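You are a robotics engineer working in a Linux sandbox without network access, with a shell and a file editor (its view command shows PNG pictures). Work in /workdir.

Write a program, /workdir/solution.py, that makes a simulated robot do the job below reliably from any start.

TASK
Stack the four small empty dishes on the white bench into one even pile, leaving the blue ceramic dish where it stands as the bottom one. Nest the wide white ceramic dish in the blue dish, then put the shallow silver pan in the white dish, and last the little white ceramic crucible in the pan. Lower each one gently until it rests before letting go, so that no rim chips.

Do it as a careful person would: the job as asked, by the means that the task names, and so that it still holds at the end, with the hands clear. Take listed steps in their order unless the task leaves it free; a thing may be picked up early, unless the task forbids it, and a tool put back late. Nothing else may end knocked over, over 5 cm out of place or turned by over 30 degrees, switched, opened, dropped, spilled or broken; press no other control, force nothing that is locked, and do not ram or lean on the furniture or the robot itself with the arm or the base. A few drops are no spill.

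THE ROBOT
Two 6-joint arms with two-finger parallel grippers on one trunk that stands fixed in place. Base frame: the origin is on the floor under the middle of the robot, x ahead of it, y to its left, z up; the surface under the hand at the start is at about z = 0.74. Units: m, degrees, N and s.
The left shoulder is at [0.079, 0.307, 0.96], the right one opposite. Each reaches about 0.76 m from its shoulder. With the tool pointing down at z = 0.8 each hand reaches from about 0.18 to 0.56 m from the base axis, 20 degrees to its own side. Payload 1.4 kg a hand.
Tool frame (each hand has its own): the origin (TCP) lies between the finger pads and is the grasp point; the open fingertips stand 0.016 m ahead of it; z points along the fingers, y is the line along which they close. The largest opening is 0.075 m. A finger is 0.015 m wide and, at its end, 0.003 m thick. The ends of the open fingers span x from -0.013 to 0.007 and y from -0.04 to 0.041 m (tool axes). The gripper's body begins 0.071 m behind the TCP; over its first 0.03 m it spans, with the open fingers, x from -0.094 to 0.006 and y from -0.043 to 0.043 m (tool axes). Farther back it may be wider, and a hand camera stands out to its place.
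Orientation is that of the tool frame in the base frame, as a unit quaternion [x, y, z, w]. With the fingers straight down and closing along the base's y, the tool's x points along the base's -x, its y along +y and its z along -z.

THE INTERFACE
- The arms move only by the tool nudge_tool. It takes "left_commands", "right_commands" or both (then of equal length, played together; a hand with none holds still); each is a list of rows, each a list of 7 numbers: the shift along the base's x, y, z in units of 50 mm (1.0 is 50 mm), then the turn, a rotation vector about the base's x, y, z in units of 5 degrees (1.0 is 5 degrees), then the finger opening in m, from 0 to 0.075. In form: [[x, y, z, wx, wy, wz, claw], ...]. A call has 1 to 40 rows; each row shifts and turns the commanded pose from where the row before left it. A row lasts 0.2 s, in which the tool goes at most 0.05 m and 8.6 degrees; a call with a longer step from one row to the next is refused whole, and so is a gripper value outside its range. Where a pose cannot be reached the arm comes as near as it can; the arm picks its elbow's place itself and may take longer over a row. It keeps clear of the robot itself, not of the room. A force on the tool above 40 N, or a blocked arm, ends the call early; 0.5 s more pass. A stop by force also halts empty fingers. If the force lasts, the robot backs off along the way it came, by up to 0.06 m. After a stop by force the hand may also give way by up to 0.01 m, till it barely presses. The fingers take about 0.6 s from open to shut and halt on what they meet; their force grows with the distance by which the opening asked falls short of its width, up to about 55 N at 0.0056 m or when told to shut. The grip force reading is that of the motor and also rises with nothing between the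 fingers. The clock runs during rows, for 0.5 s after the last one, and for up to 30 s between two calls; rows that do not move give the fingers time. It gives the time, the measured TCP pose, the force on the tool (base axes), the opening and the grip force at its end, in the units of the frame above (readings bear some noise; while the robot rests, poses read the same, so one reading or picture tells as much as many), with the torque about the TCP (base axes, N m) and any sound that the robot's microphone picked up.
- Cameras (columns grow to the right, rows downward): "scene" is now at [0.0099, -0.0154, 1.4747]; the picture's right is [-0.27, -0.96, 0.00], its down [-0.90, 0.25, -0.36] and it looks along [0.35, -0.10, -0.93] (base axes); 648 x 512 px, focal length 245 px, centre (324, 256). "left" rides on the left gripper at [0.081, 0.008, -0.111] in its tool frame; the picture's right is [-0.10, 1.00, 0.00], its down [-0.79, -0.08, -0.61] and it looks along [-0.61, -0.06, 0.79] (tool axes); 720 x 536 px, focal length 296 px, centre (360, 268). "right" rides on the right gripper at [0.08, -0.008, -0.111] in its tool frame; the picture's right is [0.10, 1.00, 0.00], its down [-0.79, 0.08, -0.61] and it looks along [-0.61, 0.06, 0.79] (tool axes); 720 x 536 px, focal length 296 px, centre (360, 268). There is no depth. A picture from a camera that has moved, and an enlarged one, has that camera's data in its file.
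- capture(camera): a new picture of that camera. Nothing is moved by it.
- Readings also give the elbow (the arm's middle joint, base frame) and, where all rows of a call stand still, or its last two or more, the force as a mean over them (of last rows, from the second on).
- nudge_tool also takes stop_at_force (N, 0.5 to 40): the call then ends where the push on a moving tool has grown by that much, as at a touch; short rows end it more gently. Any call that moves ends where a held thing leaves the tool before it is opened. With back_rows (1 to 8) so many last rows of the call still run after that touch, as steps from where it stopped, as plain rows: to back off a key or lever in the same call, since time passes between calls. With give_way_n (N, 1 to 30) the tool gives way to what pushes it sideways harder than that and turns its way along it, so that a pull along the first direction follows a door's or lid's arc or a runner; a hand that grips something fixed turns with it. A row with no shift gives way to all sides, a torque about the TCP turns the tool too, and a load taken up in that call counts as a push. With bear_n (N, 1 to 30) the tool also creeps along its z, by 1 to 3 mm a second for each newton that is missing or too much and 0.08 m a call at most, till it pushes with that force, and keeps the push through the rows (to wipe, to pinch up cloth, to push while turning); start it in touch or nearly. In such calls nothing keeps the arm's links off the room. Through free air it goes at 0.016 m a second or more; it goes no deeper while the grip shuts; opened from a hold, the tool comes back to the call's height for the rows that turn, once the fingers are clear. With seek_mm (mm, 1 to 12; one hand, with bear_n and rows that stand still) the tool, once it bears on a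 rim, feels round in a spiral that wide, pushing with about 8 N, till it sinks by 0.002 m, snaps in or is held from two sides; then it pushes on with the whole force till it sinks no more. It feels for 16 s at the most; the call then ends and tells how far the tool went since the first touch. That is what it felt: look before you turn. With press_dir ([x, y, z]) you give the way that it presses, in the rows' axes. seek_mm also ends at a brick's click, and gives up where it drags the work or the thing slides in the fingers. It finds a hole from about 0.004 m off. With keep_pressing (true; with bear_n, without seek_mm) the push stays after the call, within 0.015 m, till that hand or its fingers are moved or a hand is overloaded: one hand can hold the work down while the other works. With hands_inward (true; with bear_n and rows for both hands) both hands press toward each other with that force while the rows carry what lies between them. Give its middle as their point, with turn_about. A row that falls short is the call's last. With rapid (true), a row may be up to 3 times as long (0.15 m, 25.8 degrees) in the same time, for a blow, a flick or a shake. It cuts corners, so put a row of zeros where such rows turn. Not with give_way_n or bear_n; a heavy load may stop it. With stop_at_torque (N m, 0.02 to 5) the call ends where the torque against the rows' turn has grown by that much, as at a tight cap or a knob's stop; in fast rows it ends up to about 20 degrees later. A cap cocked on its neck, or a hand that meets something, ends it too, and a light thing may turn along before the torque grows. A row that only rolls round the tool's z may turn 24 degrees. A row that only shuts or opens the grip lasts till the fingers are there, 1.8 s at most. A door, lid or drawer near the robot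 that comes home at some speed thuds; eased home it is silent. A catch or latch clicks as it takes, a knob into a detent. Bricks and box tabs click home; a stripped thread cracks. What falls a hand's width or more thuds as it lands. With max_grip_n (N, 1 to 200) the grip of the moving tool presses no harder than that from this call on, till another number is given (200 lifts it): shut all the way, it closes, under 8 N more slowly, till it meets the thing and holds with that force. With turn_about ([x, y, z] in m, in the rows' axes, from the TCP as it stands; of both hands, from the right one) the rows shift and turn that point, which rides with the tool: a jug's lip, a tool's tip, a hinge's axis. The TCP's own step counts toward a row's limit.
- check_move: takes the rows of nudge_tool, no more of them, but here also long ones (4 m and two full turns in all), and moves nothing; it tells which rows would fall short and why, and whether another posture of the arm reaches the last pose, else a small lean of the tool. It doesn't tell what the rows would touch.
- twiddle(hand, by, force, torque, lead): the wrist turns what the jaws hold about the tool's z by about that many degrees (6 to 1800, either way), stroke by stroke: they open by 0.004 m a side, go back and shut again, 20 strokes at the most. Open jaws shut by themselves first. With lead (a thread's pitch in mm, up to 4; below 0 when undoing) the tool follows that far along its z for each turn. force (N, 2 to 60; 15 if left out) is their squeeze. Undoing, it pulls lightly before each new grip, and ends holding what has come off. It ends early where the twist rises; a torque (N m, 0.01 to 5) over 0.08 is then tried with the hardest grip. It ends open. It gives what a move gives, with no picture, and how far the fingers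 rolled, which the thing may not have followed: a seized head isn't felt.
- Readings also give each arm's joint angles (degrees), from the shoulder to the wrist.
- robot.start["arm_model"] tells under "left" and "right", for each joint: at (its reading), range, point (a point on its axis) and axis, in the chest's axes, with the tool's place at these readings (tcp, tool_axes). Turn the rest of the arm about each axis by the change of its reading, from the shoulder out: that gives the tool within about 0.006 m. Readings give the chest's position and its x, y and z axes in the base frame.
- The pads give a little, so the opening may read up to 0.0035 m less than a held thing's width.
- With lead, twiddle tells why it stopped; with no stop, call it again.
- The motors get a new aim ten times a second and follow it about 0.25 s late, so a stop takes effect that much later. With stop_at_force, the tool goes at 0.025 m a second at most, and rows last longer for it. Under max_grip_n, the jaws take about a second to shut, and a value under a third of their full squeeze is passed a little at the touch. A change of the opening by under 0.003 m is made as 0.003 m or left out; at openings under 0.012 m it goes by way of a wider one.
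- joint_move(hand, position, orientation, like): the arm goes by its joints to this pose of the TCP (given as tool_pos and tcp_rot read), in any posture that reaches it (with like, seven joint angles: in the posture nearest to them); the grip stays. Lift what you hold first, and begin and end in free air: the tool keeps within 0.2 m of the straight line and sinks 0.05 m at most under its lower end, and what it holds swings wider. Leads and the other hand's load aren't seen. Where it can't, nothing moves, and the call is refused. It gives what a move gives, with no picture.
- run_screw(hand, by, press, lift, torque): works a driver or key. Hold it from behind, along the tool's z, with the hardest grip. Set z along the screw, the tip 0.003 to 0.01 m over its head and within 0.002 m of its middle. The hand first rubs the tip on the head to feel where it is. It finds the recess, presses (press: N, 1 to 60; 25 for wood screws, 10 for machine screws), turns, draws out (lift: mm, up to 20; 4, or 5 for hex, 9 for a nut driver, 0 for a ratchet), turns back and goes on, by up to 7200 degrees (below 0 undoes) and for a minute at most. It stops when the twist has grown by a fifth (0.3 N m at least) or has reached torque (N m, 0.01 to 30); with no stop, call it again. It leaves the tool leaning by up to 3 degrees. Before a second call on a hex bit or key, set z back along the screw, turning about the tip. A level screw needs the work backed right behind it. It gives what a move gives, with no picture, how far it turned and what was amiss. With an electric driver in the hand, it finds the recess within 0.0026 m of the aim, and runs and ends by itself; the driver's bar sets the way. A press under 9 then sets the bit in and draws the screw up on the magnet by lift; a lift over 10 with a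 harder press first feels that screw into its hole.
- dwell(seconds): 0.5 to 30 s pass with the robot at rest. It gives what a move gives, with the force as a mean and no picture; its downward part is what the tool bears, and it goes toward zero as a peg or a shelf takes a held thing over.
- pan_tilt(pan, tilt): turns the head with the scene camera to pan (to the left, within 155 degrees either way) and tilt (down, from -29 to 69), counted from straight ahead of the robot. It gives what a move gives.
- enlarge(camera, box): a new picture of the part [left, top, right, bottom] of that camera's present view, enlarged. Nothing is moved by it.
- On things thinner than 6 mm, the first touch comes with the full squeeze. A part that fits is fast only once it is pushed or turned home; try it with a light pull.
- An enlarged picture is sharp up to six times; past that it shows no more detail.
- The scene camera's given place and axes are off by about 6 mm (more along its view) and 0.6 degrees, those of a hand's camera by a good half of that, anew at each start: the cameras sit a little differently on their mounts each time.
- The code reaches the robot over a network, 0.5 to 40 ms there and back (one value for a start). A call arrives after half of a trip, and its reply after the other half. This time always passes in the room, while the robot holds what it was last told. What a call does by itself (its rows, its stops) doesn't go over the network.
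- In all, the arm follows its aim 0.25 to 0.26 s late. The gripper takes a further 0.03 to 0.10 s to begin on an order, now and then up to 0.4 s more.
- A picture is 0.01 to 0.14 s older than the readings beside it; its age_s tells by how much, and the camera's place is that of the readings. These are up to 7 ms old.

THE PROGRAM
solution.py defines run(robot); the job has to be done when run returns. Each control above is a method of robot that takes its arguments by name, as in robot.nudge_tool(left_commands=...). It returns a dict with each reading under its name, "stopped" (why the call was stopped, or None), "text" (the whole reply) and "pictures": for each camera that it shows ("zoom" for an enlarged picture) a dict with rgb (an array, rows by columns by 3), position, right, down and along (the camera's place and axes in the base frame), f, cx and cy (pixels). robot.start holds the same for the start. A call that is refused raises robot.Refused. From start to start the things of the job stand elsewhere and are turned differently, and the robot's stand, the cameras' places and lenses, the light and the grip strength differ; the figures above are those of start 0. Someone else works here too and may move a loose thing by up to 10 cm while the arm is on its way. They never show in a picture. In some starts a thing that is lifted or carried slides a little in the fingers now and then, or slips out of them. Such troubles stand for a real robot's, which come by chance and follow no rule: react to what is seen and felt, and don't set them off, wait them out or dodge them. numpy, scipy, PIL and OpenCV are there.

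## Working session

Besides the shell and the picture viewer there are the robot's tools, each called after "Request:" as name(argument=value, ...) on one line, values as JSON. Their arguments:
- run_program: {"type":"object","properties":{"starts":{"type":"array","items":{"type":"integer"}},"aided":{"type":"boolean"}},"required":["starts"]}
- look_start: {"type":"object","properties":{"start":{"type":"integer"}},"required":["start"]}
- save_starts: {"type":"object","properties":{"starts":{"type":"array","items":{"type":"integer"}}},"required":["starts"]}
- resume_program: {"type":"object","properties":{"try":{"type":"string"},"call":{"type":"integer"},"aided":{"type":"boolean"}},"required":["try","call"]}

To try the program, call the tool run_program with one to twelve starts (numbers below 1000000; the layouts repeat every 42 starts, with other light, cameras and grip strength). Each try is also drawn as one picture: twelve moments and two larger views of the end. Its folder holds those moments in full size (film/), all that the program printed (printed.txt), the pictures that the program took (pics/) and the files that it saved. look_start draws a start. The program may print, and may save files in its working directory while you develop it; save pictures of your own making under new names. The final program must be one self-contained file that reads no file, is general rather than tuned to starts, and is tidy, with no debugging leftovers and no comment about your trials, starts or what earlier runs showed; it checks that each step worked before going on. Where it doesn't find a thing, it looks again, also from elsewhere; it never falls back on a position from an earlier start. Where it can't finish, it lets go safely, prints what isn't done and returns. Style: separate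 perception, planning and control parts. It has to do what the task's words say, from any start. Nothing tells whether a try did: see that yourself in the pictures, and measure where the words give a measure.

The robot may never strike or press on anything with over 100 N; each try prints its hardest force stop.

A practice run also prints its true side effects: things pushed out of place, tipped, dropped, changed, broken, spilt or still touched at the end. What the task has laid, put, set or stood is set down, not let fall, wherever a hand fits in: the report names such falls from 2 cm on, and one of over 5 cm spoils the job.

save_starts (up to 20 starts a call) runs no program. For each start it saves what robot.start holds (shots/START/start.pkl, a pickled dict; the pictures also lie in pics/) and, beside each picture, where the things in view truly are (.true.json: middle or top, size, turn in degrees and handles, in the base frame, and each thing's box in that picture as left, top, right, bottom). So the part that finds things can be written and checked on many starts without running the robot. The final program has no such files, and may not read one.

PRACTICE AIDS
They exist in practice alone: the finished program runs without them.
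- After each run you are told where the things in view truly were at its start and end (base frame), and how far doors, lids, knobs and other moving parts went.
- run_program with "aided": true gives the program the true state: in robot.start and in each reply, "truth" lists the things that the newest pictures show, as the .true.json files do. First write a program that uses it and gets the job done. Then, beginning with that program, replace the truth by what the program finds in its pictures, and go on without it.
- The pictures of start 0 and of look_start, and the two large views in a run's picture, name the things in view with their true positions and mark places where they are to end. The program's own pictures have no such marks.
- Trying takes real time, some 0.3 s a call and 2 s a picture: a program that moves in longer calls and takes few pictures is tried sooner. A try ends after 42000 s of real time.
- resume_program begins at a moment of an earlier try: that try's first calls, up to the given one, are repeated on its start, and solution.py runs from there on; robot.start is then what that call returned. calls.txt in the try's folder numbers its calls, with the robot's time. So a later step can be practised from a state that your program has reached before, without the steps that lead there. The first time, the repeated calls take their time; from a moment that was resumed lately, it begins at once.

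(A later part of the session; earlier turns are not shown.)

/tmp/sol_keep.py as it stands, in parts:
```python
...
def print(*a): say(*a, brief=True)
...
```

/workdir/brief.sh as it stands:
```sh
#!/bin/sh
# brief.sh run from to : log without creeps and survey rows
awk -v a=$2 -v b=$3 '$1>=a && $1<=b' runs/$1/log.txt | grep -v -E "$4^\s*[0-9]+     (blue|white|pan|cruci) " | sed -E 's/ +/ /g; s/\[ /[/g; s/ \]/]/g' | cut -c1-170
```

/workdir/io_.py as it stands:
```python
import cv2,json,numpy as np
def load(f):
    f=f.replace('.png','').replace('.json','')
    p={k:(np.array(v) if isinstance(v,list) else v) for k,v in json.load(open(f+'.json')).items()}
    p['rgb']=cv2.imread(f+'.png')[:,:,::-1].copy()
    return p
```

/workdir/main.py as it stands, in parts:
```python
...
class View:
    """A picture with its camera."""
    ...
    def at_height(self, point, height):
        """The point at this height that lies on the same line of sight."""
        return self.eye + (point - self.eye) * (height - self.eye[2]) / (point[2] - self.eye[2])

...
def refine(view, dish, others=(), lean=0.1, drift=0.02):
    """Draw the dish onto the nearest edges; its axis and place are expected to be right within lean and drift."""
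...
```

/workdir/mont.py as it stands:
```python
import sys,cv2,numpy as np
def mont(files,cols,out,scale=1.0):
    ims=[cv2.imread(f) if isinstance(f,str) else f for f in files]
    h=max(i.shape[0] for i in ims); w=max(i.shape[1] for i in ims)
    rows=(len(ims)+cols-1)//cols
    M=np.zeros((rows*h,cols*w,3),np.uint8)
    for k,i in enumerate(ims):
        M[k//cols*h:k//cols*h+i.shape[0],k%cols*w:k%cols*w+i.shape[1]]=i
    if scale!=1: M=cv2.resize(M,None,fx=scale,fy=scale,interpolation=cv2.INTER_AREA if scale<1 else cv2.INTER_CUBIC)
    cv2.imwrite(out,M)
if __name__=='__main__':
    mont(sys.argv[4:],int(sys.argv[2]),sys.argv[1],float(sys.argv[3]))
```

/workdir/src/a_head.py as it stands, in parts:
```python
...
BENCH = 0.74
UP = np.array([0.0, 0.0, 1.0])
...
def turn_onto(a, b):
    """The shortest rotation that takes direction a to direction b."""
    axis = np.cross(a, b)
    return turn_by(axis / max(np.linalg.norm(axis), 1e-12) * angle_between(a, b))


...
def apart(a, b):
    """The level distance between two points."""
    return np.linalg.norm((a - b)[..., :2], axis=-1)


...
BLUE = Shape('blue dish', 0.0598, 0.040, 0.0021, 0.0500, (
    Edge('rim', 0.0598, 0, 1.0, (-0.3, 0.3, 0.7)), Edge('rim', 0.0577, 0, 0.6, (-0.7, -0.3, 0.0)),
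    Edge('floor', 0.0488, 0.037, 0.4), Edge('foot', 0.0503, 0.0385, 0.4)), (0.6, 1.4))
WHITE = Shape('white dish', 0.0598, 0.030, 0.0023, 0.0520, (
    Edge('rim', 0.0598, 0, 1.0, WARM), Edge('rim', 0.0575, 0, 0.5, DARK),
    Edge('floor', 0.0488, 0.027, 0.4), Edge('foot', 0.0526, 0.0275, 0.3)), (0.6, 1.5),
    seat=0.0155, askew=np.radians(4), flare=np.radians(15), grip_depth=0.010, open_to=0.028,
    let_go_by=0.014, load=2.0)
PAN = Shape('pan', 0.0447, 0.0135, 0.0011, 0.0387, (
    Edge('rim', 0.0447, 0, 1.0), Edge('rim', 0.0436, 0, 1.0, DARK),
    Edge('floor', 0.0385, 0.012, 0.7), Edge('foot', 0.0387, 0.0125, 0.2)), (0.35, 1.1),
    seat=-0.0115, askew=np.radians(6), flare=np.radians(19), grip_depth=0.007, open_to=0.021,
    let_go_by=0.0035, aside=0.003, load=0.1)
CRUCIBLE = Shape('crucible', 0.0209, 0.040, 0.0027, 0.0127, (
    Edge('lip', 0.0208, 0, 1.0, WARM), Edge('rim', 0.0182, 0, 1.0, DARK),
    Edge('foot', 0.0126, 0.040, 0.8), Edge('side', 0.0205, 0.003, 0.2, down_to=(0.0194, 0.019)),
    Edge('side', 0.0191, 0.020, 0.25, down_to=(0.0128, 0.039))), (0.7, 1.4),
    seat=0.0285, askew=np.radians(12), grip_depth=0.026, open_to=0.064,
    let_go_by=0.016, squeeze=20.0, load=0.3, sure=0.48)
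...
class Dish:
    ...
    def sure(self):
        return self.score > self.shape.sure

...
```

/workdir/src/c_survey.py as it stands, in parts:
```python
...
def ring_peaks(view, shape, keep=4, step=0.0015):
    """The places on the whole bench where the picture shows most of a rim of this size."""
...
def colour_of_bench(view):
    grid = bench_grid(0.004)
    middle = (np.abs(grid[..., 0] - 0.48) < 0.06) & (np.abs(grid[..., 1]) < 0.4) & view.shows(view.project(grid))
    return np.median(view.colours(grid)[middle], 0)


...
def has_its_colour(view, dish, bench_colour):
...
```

Request:
run_program(starts=[20,33,28], aided=true)

```text
start 20: the program ran to its end; ended at 354 s after 216 calls; force stops 0; side effects: none; picture: runs/023_start20/film.png
truly, at the start (base frame, m): etching dish middle [0.508, -0.007, 0.755], turned 154.0 degrees; rinsing dish middle [0.57, -0.287, 0.76], turned -146.0 degrees; weighing pan middle [0.494, -0.494, 0.748], turned 146.0 degrees; crucible middle [0.4, 0.136, 0.76], turned 158.0 degrees; sanding disc middle [0.685, 0.395, 0.965], turned to 0.0 degrees (shut 0.0, open 360.0); lower grip lever middle [0.642, -0.281, 0.872], turned to 0.0 degrees (shut 0.0, open 55.0); upper left grip jaw middle [0.688, -0.364, 0.995], slid to 0.0 (shut 0.0, open 0.003); upper right grip jaw middle [0.688, -0.395, 0.995], slid to 0.0 (shut 0.0, open 0.003); belt sander power switch middle [0.72, 0.395, 0.799], turned to -0.0 degrees (shut 0.0, open 24.0); lower left grip jaw middle [0.688, -0.364, 0.859], slid to 0.0 (shut 0.0, open 0.003)
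truly, at the end (base frame, m): etching dish middle [0.57, -0.287, 0.782], turned 154.0 degrees; rinsing dish middle [0.57, -0.287, 0.76], turned -146.0 degrees; weighing pan middle [0.561, -0.492, 0.748], turned 136.0 degrees; crucible middle [0.4, 0.136, 0.76], turned 158.0 degrees
truly, parts that move: sanding disc turns from 0 (shut) to 360 (open) degrees: 0 at the start, 0 to 0 on the way, 0 at the end; lower grip lever turns from 0 (shut) to 55 (open) degrees: 0 at the start, 0 to 0 on the way, 0 at the end; upper left grip jaw slides from 0 (shut) to 3 (open) mm: 0 at the start, 0 to 0 on the way, 0 at the end; upper right grip jaw slides from 0 (shut) to 3 (open) mm: 0 at the start, 0 to 0 on the way, 0 at the end; belt sander power switch turns from 0 (shut) to 24 (open) degrees: -0 at the start, -0 to -0 on the way, -0 at the end; lower left grip jaw slides from 0 (shut) to 3 (open) mm: 0 at the start, 0 to 0 on the way, 0 at the end; upper grip lever turns from 0 (shut) to 55 (open) degrees: 0 at the start, 0 to 0 on the way, 0 at the end; lower right grip jaw slides from 0 (shut) to 3 (open) mm: 0 at the start, 0 to 0 on the way, 0 at the end
 12 calibrate right [ 476. -416.  740.] False [0. 0. 0.]
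 82 Looking again: the white dish does not go down into its seat.
135 Looking again: the pan does not show anywhere.
150 Looking again: the pan is not where it was.
156 Looking again: the pan does not show anywhere.
167 Looking again: the pan does not show anywhere.
180 Looking again: the pan is not where it was.
186 Looking again: the pan does not show anywhere.
199 Looking again: the pan is not where it was.
205 Looking again: the pan does not show anywhere.
216 Not done, not in the pile: pan, crucible.
216 END off [ 0  0 17] [  -9 -205  -25] [-170  423    0]

start 33: the program ran to its end; ended at 291 s after 192 calls; force stops 0; side effects: none; picture: runs/023_start33/film.png
truly, at the start (base frame, m): etching dish middle [0.517, 0.278, 0.755], turned -22.0 degrees; rinsing dish middle [0.56, 0.053, 0.76], turned 11.0 degrees; weighing pan middle [0.434, -0.214, 0.748], turned 158.0 degrees; crucible middle [0.461, 0.477, 0.76], turned -131.0 degrees; lower grip lever middle [0.642, -0.231, 0.872], turned to 0.0 degrees (shut 0.0, open 55.0)
truly, at the end (base frame, m): etching dish middle [0.56, 0.053, 0.781], turned -46.0 degrees; rinsing dish middle [0.56, 0.053, 0.76], turned 11.0 degrees; weighing pan middle [0.561, 0.053, 0.777], turned -167.0 degrees; crucible middle [0.56, 0.052, 0.794], turned -156.0 degrees; upper grip lever middle [0.642, -0.428, 0.922], turned to 0.0 degrees (shut 0.0, open 55.0)
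truly, parts that move: lower grip lever turns from 0 (shut) to 55 (open) degrees: 0 at the start, 0 to 0 on the way, 0 at the end; upper grip lever turns from 0 (shut) to 55 (open) degrees: 0 at the start, 0 to 0 on the way, 0 at the end; sanding disc turns from 0 (shut) to 360 (open) degrees: 0 at the start, 0 to 0 on the way, 0 at the end; belt sander power switch turns from 0 (shut) to 24 (open) degrees: -0 at the start, -0 to -0 on the way, -0 at the end; belt tension lever turns from 0 (shut) to 40 (open) degrees: -0 at the start, -0 to -0 on the way, -0 at the end; lower left grip jaw slides from 0 (shut) to 3 (open) mm: 0 at the start, 0 to 0 on the way, 0 at the end; upper left grip jaw slides from 0 (shut) to 3 (open) mm: 0 at the start, 0 to 0 on the way, 0 at the end; lower right grip jaw slides from 0 (shut) to 3 (open) mm: 0 at the start, 0 to 0 on the way, 0 at the end
 58 Looking again: the pan does not show anywhere.
122 Looking again: the crucible does not show anywhere.
192 The four dishes are in one even pile.
192 END off [ 0  0 16] [1 0 4] [ 0 -1 34]

start 28: the program ran to its end; ended at 295 s after 185 calls; force stops 0; side effects: none; picture: runs/023_start28/film.png
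truly, at the start (base frame, m): etching dish middle [0.517, 0.011, 0.755], turned 53.0 degrees; rinsing dish middle [0.505, -0.168, 0.76], turned 97.0 degrees; weighing pan middle [0.57, -0.322, 0.748], turned 25.0 degrees; crucible middle [0.52, 0.167, 0.76], turned -88.0 degrees; sanding disc middle [0.685, 0.445, 0.965], turned to 0.0 degrees (shut 0.0, open 360.0); lower grip lever middle [0.642, -0.231, 0.872], turned to 0.0 degrees (shut 0.0, open 55.0); upper grip lever middle [0.642, -0.428, 0.922], turned to 0.0 degrees (shut 0.0, open 55.0)
truly, at the end (base frame, m): etching dish middle [0.506, -0.168, 0.782], turned 30.0 degrees; rinsing dish middle [0.506, -0.168, 0.76], turned 98.0 degrees; weighing pan middle [0.508, -0.167, 0.778], turned 38.0 degrees; crucible middle [0.508, -0.168, 0.795], turned -87.0 degrees; upper grip lever middle [0.642, -0.428, 0.922], turned to 0.0 degrees (shut 0.0, open 55.0)
truly, parts that move: sanding disc turns from 0 (shut) to 360 (open) degrees: 0 at the start, 0 to 0 on the way, 0 at the end; lower grip lever turns from 0 (shut) to 55 (open) degrees: 0 at the start, 0 to 0 on the way, 0 at the end; upper grip lever turns from 0 (shut) to 55 (open) degrees: 0 at the start, 0 to 0 on the way, 0 at the end; lower left grip jaw slides from 0 (shut) to 3 (open) mm: 0 at the start, 0 to 0 on the way, 0 at the end; lower right grip jaw slides from 0 (shut) to 3 (open) mm: 0 at the start, 0 to 0 on the way, 0 at the end; upper left grip jaw slides from 0 (shut) to 3 (open) mm: 0 at the start, 0 to 0 on the way, 0 at the end; upper right grip jaw slides from 0 (shut) to 3 (open) mm: 0 at the start, 0 to 0 on the way, 0 at the end; belt tension lever turns from 0 (shut) to 40 (open) degrees: -0 at the start, -0 to -0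 on the way, -0 at the end
 50 Looking again: the pan does not show anywhere.
115 Looking again: the crucible does not show anywhere.
126 PLAN crucible left 0.90 [-28.   0.] [0. 0.] RELAY [452.  -8. 780.]
135 Looking again: the crucible is not where it was.
141 Looking again: the crucible does not show anywhere.
185 The four dishes are in one even pile.
185 END off [ 0  0 17] [2 1 5] [ 2  0 35]
```

```bash
cd /workdir && ./brief.sh 023_start20 7 84 'creep|follow|travel|fit white|' | cut -c1-150; grep -A5 "SURVEY" runs/023_start20/log.txt | grep -E "pan|cruci" | cut -c1-120; ls runs/023_start20/pics | head -30 | tr '\n' ' '; python3 mont.py v/m.png 2 0.8 runs/023_start20/pics/012_zoom.png runs/023_start20/pics/014_zoom.png
```

```text
 7 SURVEY pile 1
 7 PLAN white dish right 0.97 [0. -15.] [12. -12.] 
 9 fingers (0.06,) 0.06 0.1
 11 fingers (0.02,) 0.02 0.1
 12 calibrate right [476. -416. 740.] False [0. 0. 0.]
 21 fingers (0.0, 7) 0.0048 50.0
 25 fit blue 0.69 [581.6 -277.7 767.7] moved [11.1 6.5 -12.3] tilt [2.2 -1.] T[570. -287. 760.] foot 0.74 tilt 0
 25 held [-12.1 -58. 18.5] [-3. -14.2] level [3.8 -3.9 0.1] rel [-8. 19.7 71.1] true [-6. 20. 71.]
 27 fit blue 0.64 [582.1 -278.4 770.1] moved [-2.3 0.7 -0.6] tilt [0.2 -0.2] T[570. -287. 760.] foot 0.74 tilt 0
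 27 held [-12.1 -58. 18.5] [-3. -14.2] level [3.7 -3.9 0.1] rel [2.4 -2. 53.4] true [2. -2. 54.]
 31 fit blue 0.61 [581.5 -278.2 770.1] moved [-0.6 0.3 -0.] tilt [0.3 -0.] T[570. -287. 760.] foot 0.74 tilt 0
 31 held [-12.1 -58. 18.5] [-3. -14.2] level [3.6 -4.1 0.1] rel [0.6 -1. 37.7] true [0. -1. 37.]
 34 fit blue 0.58 [582.1 -277.8 769.8] moved [0.5 0.4 -0.4] tilt [0.2 0.1] T[570. -287. 760.] foot 0.74 tilt 0
 34 held [-12.1 -58. 18.5] [-3. -14.2] level [3.6 -4.1 0.1] rel [0.5 -0.5 28.3] true [1. 0. 28.]
 38 fit blue 0.58 [581.7 -275.8 769.5] moved [-0.4 2. -0.8] tilt [0.3 0.1] T[570. -287. 760.] foot 0.74 tilt 0
 38 held [-12.1 -58. 18.5] [-3. -14.2] level [3.7 -4.2 0.1] rel [2.1 0.4 21.8] true [2. 0. 22.]
 41 fit blue 0.57 [581.9 -275.9 770.9] moved [0.4 0.1 0.6] tilt [0.1 -0.1] T[570. -287. 760.] foot 0.74 tilt 0
 41 held [-12.1 -58. 18.5] [-3. -14.2] level [3.7 -4.3 0.1] rel [-1.7 -0.5 28.2] true [-2. 0. 28.]
 46 fit blue 0.57 [581.9 -276.2 769.5] moved [-0.2 -0.3 -1.2] tilt [0.2 0.1] T[570. -287. 760.] foot 0.74 tilt 0
 46 held [-12.1 -58. 18.5] [-3. -14.2] level [3.6 -4.3 0.1] rel [0.9 1. 21.8] true [1. 1. 22.]
 49 fit blue 0.59 [581.8 -278. 770.3] moved [0.1 -1.7 0.1] tilt [0.3 0.] T[570. -287. 760.] foot 0.74 tilt 0
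 49 held [-12.1 -58. 18.5] [-3. -14.2] level [3.7 -4.3 0.1] rel [-2.7 0.1 29.1] true [-3. 0. 29.]
 54 fit blue 0.50 [581.9 -278.2 769.3] moved [-0.1 -0.3 -0.9] tilt [0.1 0.1] T[570. -287. 760.] foot 0.74 tilt 0
 54 held [-12.1 -58. 18.5] [-3. -14.2] level [3.7 -4.4 0.1] rel [-0.1 -1.1 21.8] true [0. -1. 21.]
 58 fit blue 0.58 [582. -278.2 770.] moved [0.3 0. 0.2] tilt [0.1 0.1] T[570. -287. 760.] foot 0.74 tilt 0
 58 held [-12.1 -58. 18.5] [-3. -14.2] level [3.7 -4.4 0.1] rel [-1.2 -1. 29.3] true [-1. -1. 29.]
 63 fit blue 0.50 [581.7 -278.3 770.1] moved [-0.3 -0.1 -0.] tilt [0.2 -0.] T[570. -287. 760.] foot 0.74 tilt 0
 63 held [-12.1 -58. 18.5] [-3. -14.2] level [3.7 -4.5 0.1] rel [-1.4 -0.4 21.2] true [-1. 0. 21.]
 66 fit blue 0.58 [582. -277.9 770.6] moved [0.2 0.4 0.5] tilt [-0. 0.] T[570. -287. 760.] foot 0.74 tilt 0
 66 held [-12.1 -58. 18.5] [-3. -14.2] level [3.8 -4.5 0.1] rel [-0.9 -0.2 28.9] true [-1. 0. 28.]
 79 RELEASE white dish T[514. -5. 756.] foot 0.739 tilt 1
 81 fingers (0.0188, 5) 0.0189 0.1
 82 Looking again: the white dish does not go down into its seat.
135 Looking again: the pan does not show anywhere.
146     pan 0.48 [ 476.2 -480.4  753.5] 0.0 T[ 494. -494.  748.] foot 0.74 tilt 0
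146     cruci 0.58 [398.7 149.5 780. ] 0.0 T[400. 136. 760.] foot 0.74 tilt 0
146 PLAN pan right 0.99 [ 0. 19.] [ 0. 12.] 
156 Looking again: the pan does not show anywhere.
167     cruci 0.56 [398.5 149.  780. ] 0.0 T[400. 136. 760.] foot 0.74 tilt 0
167 Looking again: the pan does not show anywhere.
178     pan 0.44 [ 596.  -508.9  753.5] 0.0 T[ 561. -492.  748.] foot 0.74 tilt 0
178     cruci 0.72 [404.  134.1 780. ] 0.0 T[400. 136. 760.] foot 0.74 tilt 0
178 PLAN pan right 0.97 [ 0. 19.] [-12.  12.] 
186 Looking again: the pan does not show anywhere.
197     pan 0.46 [ 594.  -509.2  753.5] 0.0 T[ 561. -492.  748.] foot 0.74 tilt 0
197     cruci 0.69 [404.5 133.6 780. ] 0.0 T[400. 136. 760.] foot 0.74 tilt 0
197 PLAN pan right 0.98 [ 0. 19.] [ 0. 12.] 
205 Looking again: the pan does not show anywhere.
216     pan 0.45 [ 595.4 -508.5  753.5] 0.0 T[ 561. -492.  748.] foot 0.74 tilt 0
216     cruci 0.71 [404.4 134.1 780. ] 0.0 T[400. 136. 760.] foot 0.74 tilt 0
216 Not done, not in the pile: pan, crucible.
000_left.json 000_left.png 000_right.json 000_right.png 000_scene.json 000_scene.png 005_scene.json 005_scene.png 006_zoom.json 006_zoom.png 007_zoom.json 007_zoom.png 008_zoom.json 008_zoom.png 012_zoom.json 012_zoom.png 014_zoom.json 014_zoom.png 017_zoom.json 017_zoom.png 020_zoom.json 020_zoom.png 023_zoom.json 023_zoom.png 028_zoom.json 028_zoom.png 031_zoom.json 031_zoom.png 033_zoom.json 033_zoom.png 
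```

View /workdir/v/m.png

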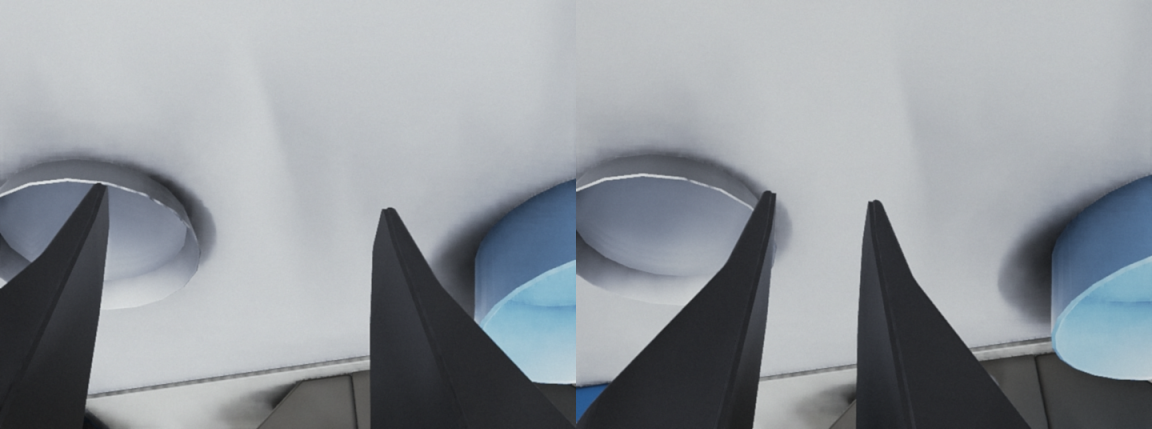

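```bash
cd /workdir && cat > t26.py <<'E'
from t9 import *
import pickle,json
N={'rinsing dish':BLUE,'etching dish':WHITE,'weighing pan':PAN,'crucible':CRUCIBLE}
for run in ('023_start20','023_start33','023_start28'):
    L=pickle.load(open(f'runs/{run}/log.pkl','rb'))
    fs=sorted(glob.glob(f'runs/{run}/pics/*_zoom.json')); en=[e for e in L if e['kind']=='call' and e['name']=='enlarge']
    for f,e in zip(fs,en):
        v=View(load(f[:-5]))
        if e['args']['camera']=='scene' or v.eye[2]<1.03: continue
        T=next(x['truth'] for x in L if x['kind']=='locate' and x['n']>e['n']); bc=colour_of_bench(v); line=f"{run} {e['n']} {e['args']['camera'][0]} f{v.focal:.0f}"
        for name,sh in N.items():
            if T[name]['foot_top_z'][0]>.745: continue
            fits=[d for d in (refine(v,p,lean=.1) for p in ring_peaks(v,sh)) if d.sure() and has_its_colour(v,d,bc)]
            if not fits: continue
            d=max(fits,key=lambda d:d.score); t=np.array(T[name]['centre']); c=v.eye+turn_onto(d.axis,UP)@(d.centre-v.eye)
            line+=f" | {sh.name[:3]} {d.score:.2f} {apart(v.at_height(d.centre,BENCH+sh.height),t)*1000:.0f} raw {apart(d.centre,t)*1000:.0f} lev {apart(c,t)*1000:.0f} {apart(v.at_height(c,BENCH+sh.height),t)*1000:.0f}"
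        print(line)
E
python3 t26.py
```

```text
023_start20 137 l f296 | cru 0.58 13 raw 9 lev 4 8
023_start20 140 r f300 | pan 0.47 21 raw 13 lev 19 24
023_start20 158 l f296 | cru 0.56 13 raw 9 lev 1 1
023_start20 161 r f299 | cru 0.50 505 raw 504 lev 496 494
023_start20 169 l f296 | cru 0.72 5 raw 4 lev 4 7
023_start20 172 r f298 | pan 0.45 36 raw 31 lev 40 38 | cru 0.54 65 raw 32 lev 4 4
023_start20 188 l f296 | cru 0.69 5 raw 5 lev 3 6
023_start20 191 r f299 | pan 0.46 36 raw 31 lev 39 38 | cru 0.55 65 raw 34 lev 5 5
023_start20 207 l f296 | cru 0.71 5 raw 5 lev 3 6
023_start20 210 r f301 | pan 0.45 38 raw 32 lev 39 38 | cru 0.55 64 raw 33 lev 5 4
023_start33 60 l f296 | cru 0.58 25 raw 18 lev 33 40
023_start33 63 r f296
023_start33 124 l f296 | cru 0.58 24 raw 17 lev 35 42
023_start33 127 r f296
023_start28 52 l f296 | pan 0.45 37 raw 27 lev 15 59
023_start28 55 r f296 | pan 0.53 12 raw 14 lev 24 25 | cru 0.59 41 raw 17 lev 22 43
023_start28 117 l f296 | cru 0.51 269 raw 271 lev 284 281
023_start28 120 r f296 | cru 0.57 41 raw 17 lev 25 49
023_start28 143 l f296 | cru 0.72 13 raw 11 lev 7 13
023_start28 146 r f296 | cru 0.62 29 raw 11 lev 15 26
```

```bash
cd /workdir && cat build.sh ed.py && wc -l src/* && cat src/a_head.py src/b_perc.py
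```

```text
#!/bin/sh
cd /workdir; cat src/a_head.py src/b_perc.py src/c_survey.py src/d_plan.py src/e_ctl.py > main.py
if [ "$1" = final ]; then cp main.py solution.py; else cat main.py debug.py > solution.py; fi
python3 -c "import ast;ast.parse(open('/workdir/solution.py').read())"
def sub(p,a,b,n=1):
    s=open(p).read(); assert a in s,(p,a); open(p,'w').write(s.replace(a,b,n))
def between(p,a,b,new):
    s=open(p).read(); i=s.index(a); j=s.index(b,i); open(p,'w').write(s[:i]+new+s[j:])
A,B,C,P,E=['/workdir/src/%s.py'%f for f in('a_head','b_perc','c_survey','d_plan','e_ctl')]
  247 src/a_head.py
  242 src/b_perc.py
  175 src/c_survey.py
  209 src/d_plan.py
  506 src/e_ctl.py
 1379 total
"""Stack the four dishes: white dish in the blue one, then the pan, then the crucible.

Perception fits models of the dishes to the edges in a picture. The head camera
finds them; the hand cameras measure them against the fingertips, because the
read pose of a hand is off by more than a rim grip allows. Planning picks the
hand and the side to grip from. Control moves the soft arms and checks each step.
Lengths are in metres and angles in radians.
"""
from collections import Counter
from contextlib import suppress
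from dataclasses import dataclass, replace

import cv2
import numpy as np
from scipy import ndimage
from scipy.spatial.transform import Rotation

BENCH = 0.74
UP = np.array([0.0, 0.0, 1.0])


class Trouble(Exception):
    """A step did not work; the job looks again and goes on from what it sees."""


class Unseen(Trouble):
    """The head camera does not show a dish."""


class Blocked(Trouble):
    """The hand has run into something."""


# ------------------------------------------------------------------ geometry

def unit(vector):
    return np.asarray(vector, float) / np.linalg.norm(vector)


def heading(azimuth):
    return np.array([np.cos(azimuth), np.sin(azimuth), 0.0])


def turn_by(vector):
    """The rotation matrix of a rotation vector."""
    angle = np.linalg.norm(vector)
    if angle < 1e-12:
        return np.eye(3)
    x, y, z = vector / angle
    cross = np.array([[0, -z, y], [z, 0, -x], [-y, x, 0]])
    return np.eye(3) + np.sin(angle) * cross + (1 - np.cos(angle)) * cross @ cross


def turn_vector(matrix):
    return Rotation.from_matrix(matrix).as_rotvec()


def angle_between(a, b):
    return np.arctan2(np.linalg.norm(np.cross(a, b)), a @ b)


def turn_onto(a, b):
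    """The shortest rotation that takes direction a to direction b."""
    axis = np.cross(a, b)
    return turn_by(axis / max(np.linalg.norm(axis), 1e-12) * angle_between(a, b))


def across(axis):
    """Two unit vectors at right angles to the axis and to each other."""
    first = unit(np.cross([0.0, 1.0, 0.0] if abs(axis[1]) < 0.9 else [1.0, 0.0, 0.0], axis))
    return first, np.cross(axis, first)


def spokes(axis, count):
    first, second = across(axis)
    angles = np.arange(count) * 2 * np.pi / count
    return np.cos(angles)[:, None] * first + np.sin(angles)[:, None] * second


def apart(a, b):
    """The level distance between two points."""
    return np.linalg.norm((a - b)[..., :2], axis=-1)


@dataclass(frozen=True, eq=False)
class Block:
    """A box in the room that the hand has to stay out of."""
    low: np.ndarray
    high: np.ndarray

    def distance(self, points):
        gaps = np.maximum(self.low - points, points - self.high)
        return np.linalg.norm(np.maximum(gaps, 0), axis=-1) + np.minimum(gaps.max(-1), 0)


# ------------------------------------------------------ the dishes and the hand

GREY = (1 / 3, 1 / 3, 1 / 3)
DARK = (-1 / 3, -1 / 3, -1 / 3)
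WARM = (0.6, 0.4, 0.0)


@dataclass(frozen=True)
class Edge:
    """A circle on a dish that shows as an edge, or the side outline from there down to a second circle.

    The inner side of a 'rim' edge is brighter in the tint; other edges may step either way.
    """
    part: str
    radius: float
    depth: float
    weight: float
    tint: tuple = GREY
    down_to: tuple = None


@dataclass(frozen=True)
class Shape:
    name: str
    radius: float
    height: float
    wall: float
    foot: float
    edges: tuple
    shade: tuple             # the range of its brightness, as a share of the bench's
    seat: float = 0.0        # height of its rim over the rim of the dish that it nests in
    askew: float = 0.0       # from this tilt on it does not sit evenly
    flare: float = 0.0       # lean of the wall where it is pinched; 0 if it is gripped whole
    grip_depth: float = 0.0  # how far below the rim the fingertips go
    open_to: float = 0.0     # finger opening on the way in
    let_go_by: float = 0.0   # by how much the fingers open to let it go
    aside: float = 0.0       # how far off centre it is set down, to leave room for the outer finger
    squeeze: float = 200.0   # limit of the grip force in newtons
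    load: float = 0.0        # weight in newtons
    sure: float = 0.42       # the least score of a fit that is believed


BLUE = Shape('blue dish', 0.0598, 0.040, 0.0021, 0.0500, (
    Edge('rim', 0.0598, 0, 1.0, (-0.3, 0.3, 0.7)), Edge('rim', 0.0577, 0, 0.6, (-0.7, -0.3, 0.0)),
    Edge('floor', 0.0488, 0.037, 0.4), Edge('foot', 0.0503, 0.0385, 0.4)), (0.6, 1.4))
WHITE = Shape('white dish', 0.0598, 0.030, 0.0023, 0.0520, (
    Edge('rim', 0.0598, 0, 1.0, WARM), Edge('rim', 0.0575, 0, 0.5, DARK),
    Edge('floor', 0.0488, 0.027, 0.4), Edge('foot', 0.0526, 0.0275, 0.3)), (0.6, 1.5),
    seat=0.0155, askew=np.radians(4), flare=np.radians(15), grip_depth=0.010, open_to=0.028,
    let_go_by=0.014, load=2.0)
PAN = Shape('pan', 0.0447, 0.0135, 0.0011, 0.0387, (
    Edge('rim', 0.0447, 0, 1.0), Edge('rim', 0.0436, 0, 1.0, DARK),
    Edge('floor', 0.0385, 0.012, 0.7), Edge('foot', 0.0387, 0.0125, 0.2)), (0.35, 1.1),
    seat=-0.0115, askew=np.radians(6), flare=np.radians(19), grip_depth=0.007, open_to=0.021,
    let_go_by=0.0035, aside=0.003, load=0.1)
CRUCIBLE = Shape('crucible', 0.0209, 0.040, 0.0027, 0.0127, (
    Edge('lip', 0.0208, 0, 1.0, WARM), Edge('rim', 0.0182, 0, 1.0, DARK),
    Edge('foot', 0.0126, 0.040, 0.8), Edge('side', 0.0205, 0.003, 0.2, down_to=(0.0194, 0.019)),
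    Edge('side', 0.0191, 0.020, 0.25, down_to=(0.0128, 0.039))), (0.7, 1.4),
    seat=0.0285, askew=np.radians(12), grip_depth=0.026, open_to=0.064,
    let_go_by=0.016, squeeze=20.0, load=0.3, sure=0.48)
PILE = (BLUE, WHITE, PAN, CRUCIBLE)
NEST = replace(WHITE, name='white dish in the blue one', height=BLUE.height + WHITE.seat, foot=BLUE.foot, edges=(
    *WHITE.edges[:2], Edge('foot', 0.0598, 0.0155, 0.4), Edge('foot', 0.0503, 0.054, 0.3)))

TIP = np.array([0.0068, 0.0, 0.015])  # the corner of a fingertip that the hand camera sees, tool axes
TIP_MID = np.array([-0.003, 0.0, 0.015])  # the middle of the fingertips
TIP_GAP = 0.003                       # by so much these corners stand wider than the opening
FINGER = ((0.017, 0.0, 0.008, 0.003), (-0.012, -0.022, 0.008, 0.009),
          (-0.067, -0.06, 0.010, 0.023))  # cross-sections: z, from x, to x, thickness


def gripper_parts(opening):
    """The corners of the convex parts of the fingers and the palm, in tool axes."""
    parts = [[(x, side * (opening / 2 + y), z) for z, x0, x1, thick in FINGER[k:k + 2]
              for x in (x0, x1) for y in (0, thick)] for k in (0, 1) for side in (-1, 1)]
    parts.append([(x, y, z) for x in (-0.094, 0.008) for y in (-0.05, 0.05) for z in (-0.067, -0.09)])
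    return np.array(parts)


def hand_points(opening):
    """Points that fill the room taken by the hand, its wrist and its camera, in tool axes."""
    sections = [[(x, y, z) for x in np.linspace(back, 0.008, 5) for y in np.linspace(-half, half, 7)]
                for z, back, half in ((0.017, -0.013, opening / 2 + 0.004), (-0.071, -0.094, 0.055),
                                      (-0.1, -0.094, 0.05), (-0.12, -0.08, 0.04), (-0.2, -0.08, 0.04))]
    camera = np.array([0.086, 0.0, -0.119]) + 0.032 * np.r_[np.eye(3), -np.eye(3)]
    return np.r_[np.linspace(sections[:-1], sections[1:], 6).reshape(-1, 3), camera]


@dataclass(frozen=True, eq=False)
class Dish:
    """A dish somewhere: the middle of its rim, its upward axis and how well a picture bears it out."""
    shape: Shape
    centre: np.ndarray
    axis: np.ndarray
    score: float = 0.0

    def sure(self):
        return self.score > self.shape.sure

    def likely(self):
        """Whether the fit is good enough, given that the dish was expected there."""
        return self.score > self.shape.sure - 0.1

    def moved(self, shift):
        return replace(self, centre=self.centre + shift)

    def seen_from(self, place, turn):
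        return replace(self, centre=(self.centre - place) @ turn, axis=self.axis @ turn)

    def carried_by(self, place, turn):
        return replace(self, centre=place + turn @ self.centre, axis=turn @ self.axis)

    def seat_for(self, shape):
        return Dish(shape, self.centre + shape.seat * self.axis, self.axis)

    def tilt(self):
        return angle_between(self.axis, UP)

    def sole(self):
        return self.centre - self.shape.height * self.axis

    def tipped(self, turn):
        """The dish turned about the middle of its sole."""
        return replace(self, centre=self.sole() + self.shape.height * turn @ self.axis, axis=turn @ self.axis)

    def bounds(self, margin):
        ring = spokes(self.axis, 36)
        return np.r_[self.centre + ring * (self.shape.radius + margin),
                     self.sole() + ring * (self.shape.foot + margin)]

    def distance(self, points):
        """How far the points are from the cylinder that holds the dish."""
        out = apart(points, self.centre) - self.shape.radius
        over = points[..., 2] - self.centre[2]
        return np.where((out > 0) & (over > 0), np.hypot(out, over), np.maximum(out, over))

    def hides(self, eye, points, margin=0.001):
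        """Which of the points the dish hides from the eye."""
        shape, rays = self.shape, points - eye
        depths = np.linspace(0, shape.height, 8)[:, None]
        sink = -(rays @ self.axis)
        reach = (depths - (self.centre - eye) @ self.axis) / np.where(np.abs(sink) < 1e-9, 1e-9, sink)
        off = np.linalg.norm(eye + reach[..., None] * rays - (self.centre - depths * self.axis)[:, None], axis=-1)
        before = (reach > 0) & (reach < 0.995)
        within = before & (off < shape.radius + (shape.foot - shape.radius) * depths / shape.height + margin)
        through_mouth = (off[0] < shape.radius - shape.wall - margin) & (within == before).all(0) & ~before[-1]
        return within.any(0) & ~(before[0] & through_mouth)


def standing(shape, point):
    return Dish(shape, np.array([point[0], point[1], BENCH + shape.height]), UP)


# ---------------------------------------------------------------- perception

class View:
    """A picture with its camera."""

    def __init__(self, picture):
        self.rgb = picture['rgb'].astype(np.float32)
        self.eye = np.array(picture['position'], float)
        left, _, right = np.linalg.svd(np.array([picture[key] for key in ('right', 'down', 'along')], float))
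        self.axes = left @ right
        self.focal = picture['f']
        self.middle = np.array([picture['cx'], picture['cy']]) - 0.5
        self.blocked = np.zeros(self.rgb.shape[:2], bool)
        self._slopes = {}

    def to_pixels(self, local):
        return self.middle + self.focal * local[..., :2] / np.maximum(local[..., 2:], 1e-3)

    def project(self, points):
        return self.to_pixels((points - self.eye) @ self.axes.T)

    def rays(self, pixels):
        flat = (pixels - self.middle) / self.focal
        return np.concatenate([flat, np.ones_like(flat[..., :1])], -1) @ self.axes

    def at_height(self, point, height):
        """The point at this height that lies on the same line of sight."""
        return self.eye + (point - self.eye) * (height - self.eye[2]) / (point[2] - self.eye[2])

    def scale(self, point):
        """Pixels per metre at the point."""
        return self.focal / max((point - self.eye) @ self.axes[2], 0.02)

    def box_around(self, points, pad):
        size = np.array(self.blocked.shape[::-1])
        pixels = self.project(np.asarray(points))
        low = np.clip(pixels.min(0) - pad, 0, size - 40)
        high = np.clip(pixels.max(0) + pad, low + 40, size)
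        return [int(value) for value in (*low, *high)]

    def block(self, bodies):
        """Leave out what lies behind these convex bodies, each given by its corners."""
        mask = np.ones(self.blocked.shape, np.uint8)
        for corners in bodies:
            cv2.fillConvexPoly(mask, cv2.convexHull(np.rint(self.project(corners)).astype(np.int32)), 0)
        self.blocked |= cv2.distanceTransform(mask, cv2.DIST_L2, 3) <= 0.001 * self.scale(bodies[0][0]) + 2

    def shows(self, pixels):
        height, width = self.blocked.shape
        u, v = np.rint(pixels[..., 0]).astype(int), np.rint(pixels[..., 1]).astype(int)
        inside = (u >= 3) & (u < width - 3) & (v >= 3) & (v < height - 3)
        return inside & ~self.blocked[np.clip(v, 0, height - 1), np.clip(u, 0, width - 1)]

    @staticmethod
    def sample(image, pixels):
        flat = pixels.reshape(-1, pixels.shape[-2], 2).astype(np.float32)
        values = cv2.remap(image, flat, None, cv2.INTER_LINEAR, borderMode=cv2.BORDER_REPLICATE)
        return values.reshape(*pixels.shape[:-1], -1)

    def colours(self, points):
        return self.sample(self.rgb, self.project(points))

    def contrast(self, edge, pixels, outward, blur=1.0):
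        """The height of the step across the edge at these pixels, in grey levels."""
        key = (edge.tint, round(blur, 1))
        if key not in self._slopes:
            smooth = cv2.GaussianBlur(self.rgb @ np.float32(edge.tint), (0, 0), key[1])
            self._slopes[key] = np.dstack([cv2.Sobel(smooth, -1, 1, 0), cv2.Sobel(smooth, -1, 0, 1)]) * key[1] * 0.31
        step = -(self.sample(self._slopes[key], pixels) * outward).sum(-1) * self.shows(pixels)
        return step if edge.part == 'rim' else np.abs(step)


def squash(step, knee=6.0):
    return step / (np.abs(step) + knee)


def side_lines(eye, dish, edge, count):
    """Points down both sides of a conical wall where the line of sight grazes it, with the ways out and along."""
    (radius, depth), sight = edge.down_to, eye - dish.centre + edge.depth * dish.axis
    slope, level = (edge.radius - radius) / (depth - edge.depth), sight - (sight @ dish.axis) * dish.axis
    cos = min((edge.radius + slope * sight @ dish.axis) / np.linalg.norm(level), 0.9)
    sides = np.repeat([-1, 1], count // 2)[:, None] * np.cross(dish.axis, unit(level))
    radial = cos * unit(level) + np.sqrt(1 - cos ** 2) * sides
    along = -dish.axis - slope * radial
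    down = np.abs(np.linspace(-1, 1, count))[:, None] * (depth - edge.depth)
    return dish.centre - edge.depth * dish.axis + edge.radius * radial + down * along, radial, along


def outline(view, dish, edge, others, count=120):
    """Points along an edge, their pixels, the outward normals in the picture, and which are in plain sight."""
    shape = dish.shape
    if edge.down_to:
        points, radial, along = side_lines(view.eye, dish, edge, count)
    else:
        radial = spokes(dish.axis, count)
        points, along = dish.centre - edge.depth * dish.axis + edge.radius * radial, np.cross(dish.axis, radial)
    pixels = view.project(points)
    along = view.project(points + 1e-4 * along) - pixels
    normals = along[:, ::-1] * [1, -1] / np.maximum(np.linalg.norm(along, axis=1, keepdims=True), 1e-12)
    normals *= np.sign(((view.project(points + 1e-4 * radial) - pixels) * normals).sum(1))[:, None]
    seen = np.ones(count, bool)
    if edge.part == 'floor':
        seen = ~dish.hides(view.eye, points - 0.002 * radial + 0.001 * dish.axis)
    elif edge.part == 'foot':
        facing = radial - dish.axis * (shape.radius - shape.foot) / shape.height
        sight = view.eye - points
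        seen = (facing * sight).sum(1) > 0.1 * np.linalg.norm(sight, axis=1)
    for other in others:
        seen &= ~other.hides(view.eye, points)
    return points, pixels, normals, seen


def agreement(view, dish, others=()):
    """From 0 to 1: how much of the dish's visible outline lies on edges of the picture."""
    total, weight = 0.0, 15.0
    for edge in dish.shape.edges:
        _, pixels, normals, seen = outline(view, dish, edge, others)
        seen &= view.shows(pixels)
        near = pixels + np.array([-1.0, 0.0, 1.0])[:, None, None] * normals
        step = ndimage.uniform_filter1d(view.contrast(edge, near, normals), 3, axis=1, mode='wrap').max(0)
        total += edge.weight * squash(np.maximum(step, 0))[seen].sum()
        weight += edge.weight * seen.sum()
    return total / weight


def nearest_edges(view, edge, pixels, normals, spread):
    """For each outline pixel: how far along its normal the best edge lies, and how good that edge is."""
    shifts = np.linspace(-2.5, 2.5, 25) * spread
    step = view.contrast(edge, pixels + shifts[:, None, None] * normals, normals, 1.0 if spread < 3 else 1.5)
    step = np.maximum(ndimage.uniform_filter1d(step, 3, axis=1, mode='wrap'), 0)
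    low, mid, high = step[:-2], step[1:-1], step[2:]
    merit = ((mid > low) & (mid >= high)) * squash(mid, 10.0) * np.exp(-0.25 * (shifts[1:-1, None] / spread) ** 2)
    best = merit.argmax(0), np.arange(len(pixels))
    fine = 0.5 * (high - low)[best] / np.maximum((2 * mid - low - high)[best], 1e-6)
    return shifts[best[0] + 1] + np.clip(fine, -0.5, 0.5) * (shifts[1] - shifts[0]), merit[best]


def refine(view, dish, others=(), lean=0.1, drift=0.02):
    """Draw the dish onto the nearest edges; its axis and place are expected to be right within lean and drift."""
    expected = dish
    prior = np.array([drift, drift, drift, lean, lean]) ** -2
    for reach in (0.003, 0.003, 0.002, 0.002, 0.0012, 0.0012, 0.0007, 0.0007, 0.0004, 0.0004):
        spread = max(reach * view.scale(dish.centre), 1.0)
        tips = np.array(across(dish.axis))
        rows, misses, weights = [], [], []
        for edge in dish.shape.edges:
            points, pixels, normals, seen = outline(view, dish, edge, others)
            miss, merit = nearest_edges(view, edge, pixels, normals, spread)
            moves = [*np.eye(3), *(np.cross(tip, points - dish.centre) for tip in tips)]
            rows.append(np.stack([((view.project(points + 1e-5 * move) - pixels) * normals).sum(1) * 1e5
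                                  for move in moves], 1))
            misses.append(miss)
            weights.append(edge.weight * merit * (seen & view.shows(pixels)))
        rows, miss, weight = np.vstack(rows), np.concatenate(misses), np.concatenate(weights)
        pull = prior * np.r_[expected.centre - dish.centre, tips @ np.cross(dish.axis, expected.axis)]
        change = np.zeros(5)
        for _ in range(4):
            trust = 0.3 * weight / (spread ** 2 + ((miss - rows @ change) / 0.6) ** 2)
            change = np.linalg.solve(rows.T @ (trust[:, None] * rows) + np.diag(prior), rows.T @ (trust * miss) + pull)
        dish = replace(dish, centre=dish.centre + change[:3], axis=turn_by(change[3:] @ tips) @ dish.axis)
    return replace(dish, score=agreement(view, dish, others))


def candidates(view, guess, span, others=(), keep=6):
    """The places within span of the guess where the dish's outline best meets the picture's edges."""
    sight = unit(guess.centre - view.eye)
    first, second = across(sight)
    grid = np.arange(-span, span + 1e-6, 0.0015)
    depths = np.linspace(-span, span, 2 * int(span / 0.005) + 3)
    centres = guess.centre + depths[:, None, None, None] * sight + grid[:, None, None] * first + grid[:, None] * second
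    local = ((centres - view.eye) @ view.axes.T).astype(np.float32)
    blur = float(np.clip(0.0009 * view.scale(guess.centre), 1.0, 3.0))
    total = np.zeros(centres.shape[:3], np.float32)
    for edge in guess.shape.edges:
        points, _, normals, seen = outline(view, guess, edge, others, 36)
        for point, normal in zip(points[seen], normals[seen]):
            pixels = view.to_pixels(local + view.axes @ (point - guess.centre))
            total += edge.weight * squash(view.contrast(edge, pixels, normal, blur))
    peaks = np.argwhere(total == ndimage.maximum_filter(total, (3, 5, 5)))
    peaks = peaks[np.argsort(-total[tuple(peaks.T)])[:keep]]
    return [replace(guess, centre=centres[tuple(peak)]) for peak in peaks]


def locate(view, guess, span, others=(), lean=0.1):
    """The best fit of a dish within about span of the guess; the others may hide parts of it."""
    fits = [refine(view, start, others, lean) for start in (guess, *candidates(view, guess, span, others))]
    return max(fits, key=lambda dish: dish.score - 0.04 * (np.linalg.norm(dish.centre - guess.centre) / span) ** 2)


def follow(view, dish):
    """The fit of a standing dish that was measured a moment ago, of which only an arc may show."""
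    fit = refine(view, dish, lean=0.01, drift=0.0015)
    near = locate(view, dish, 0.012, lean=0.02)
    fit = near if near.score > fit.score + 0.03 else fit
    if not fit.sure() and (far := locate(view, dish, 0.035)).sure() and far.score > fit.score + 0.1:
        return far
    return fit


def recheck(view, dish, others=()):
    """A held dish as it was, unless the picture shows that it has slid in the fingers."""
    fit, score = locate(view, dish, 0.015, others, lean=0.2), agreement(view, dish, others)
    return fit if fit.score > score + 0.07 else replace(dish, score=score)


def find_fingertips(view, place, turn, opening):
    """The lines of sight to both fingertips in tool axes, or None unless both stand out clearly."""
    grey, zoom, tips = cv2.GaussianBlur(view.rgb.mean(2), (0, 0), 0.8), 3, []
    for side in (-1, 1):
        tip = place + turn @ (TIP + [0, side * (opening + TIP_GAP) / 2, 0])
        mm = view.scale(tip) * 1e-3 * zoom
        size = int(30 * mm / zoom)
        centre = view.project(tip) + [0, 3 * mm / zoom]
        patch = cv2.resize(cv2.getRectSubPix(grey, (size, size), tuple(centre)), None, fx=zoom, fy=zoom)
        dark, light = np.percentile(patch[-size:], 8), np.median(patch[:size])
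        labels, _ = ndimage.label(patch < dark + 0.3 * (light - dark))
        rows, columns = np.nonzero(labels == np.bincount(labels[-size:].ravel(), minlength=2)[1:].argmax() + 1)
        if light < 1.5 * dark or not len(rows) or rows.min() == 0:
            return None
        top = rows.min()
        narrow, wide = (np.sum(rows == top + int(below * mm)) / mm for below in (2, 6))
        if not (2.0 < narrow < 5.5 and 4.0 < wide < 10.5):
            return None
        spot = np.array([columns[rows < top + 1.5 * mm].mean(), top])
        tips.append(centre + (spot - (size * zoom - 1) / 2) / zoom)
    return view.rays(np.array(tips)) @ turn


def eye_from_fingertips(sightings):
    """Where the hand camera sits in tool axes, from (opening, lines of sight) pairs; None if they disagree."""
    rows, values = [[0, 0, 0, 0.1]], [0.1 * TIP_GAP]
    for opening, rays in sightings:
        for side, ray in zip((-1, 1), rays):
            for normal in across(unit(ray)):
                rows.append([*normal, -side * normal[1] / 2])
                values.append(normal @ (TIP + [0, side * opening / 2, 0]))
    solution = np.linalg.lstsq(rows, values, rcond=None)[0]
    return solution[:3] if np.abs(np.array(rows) @ solution - values).max() < 0.0005 else None
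```

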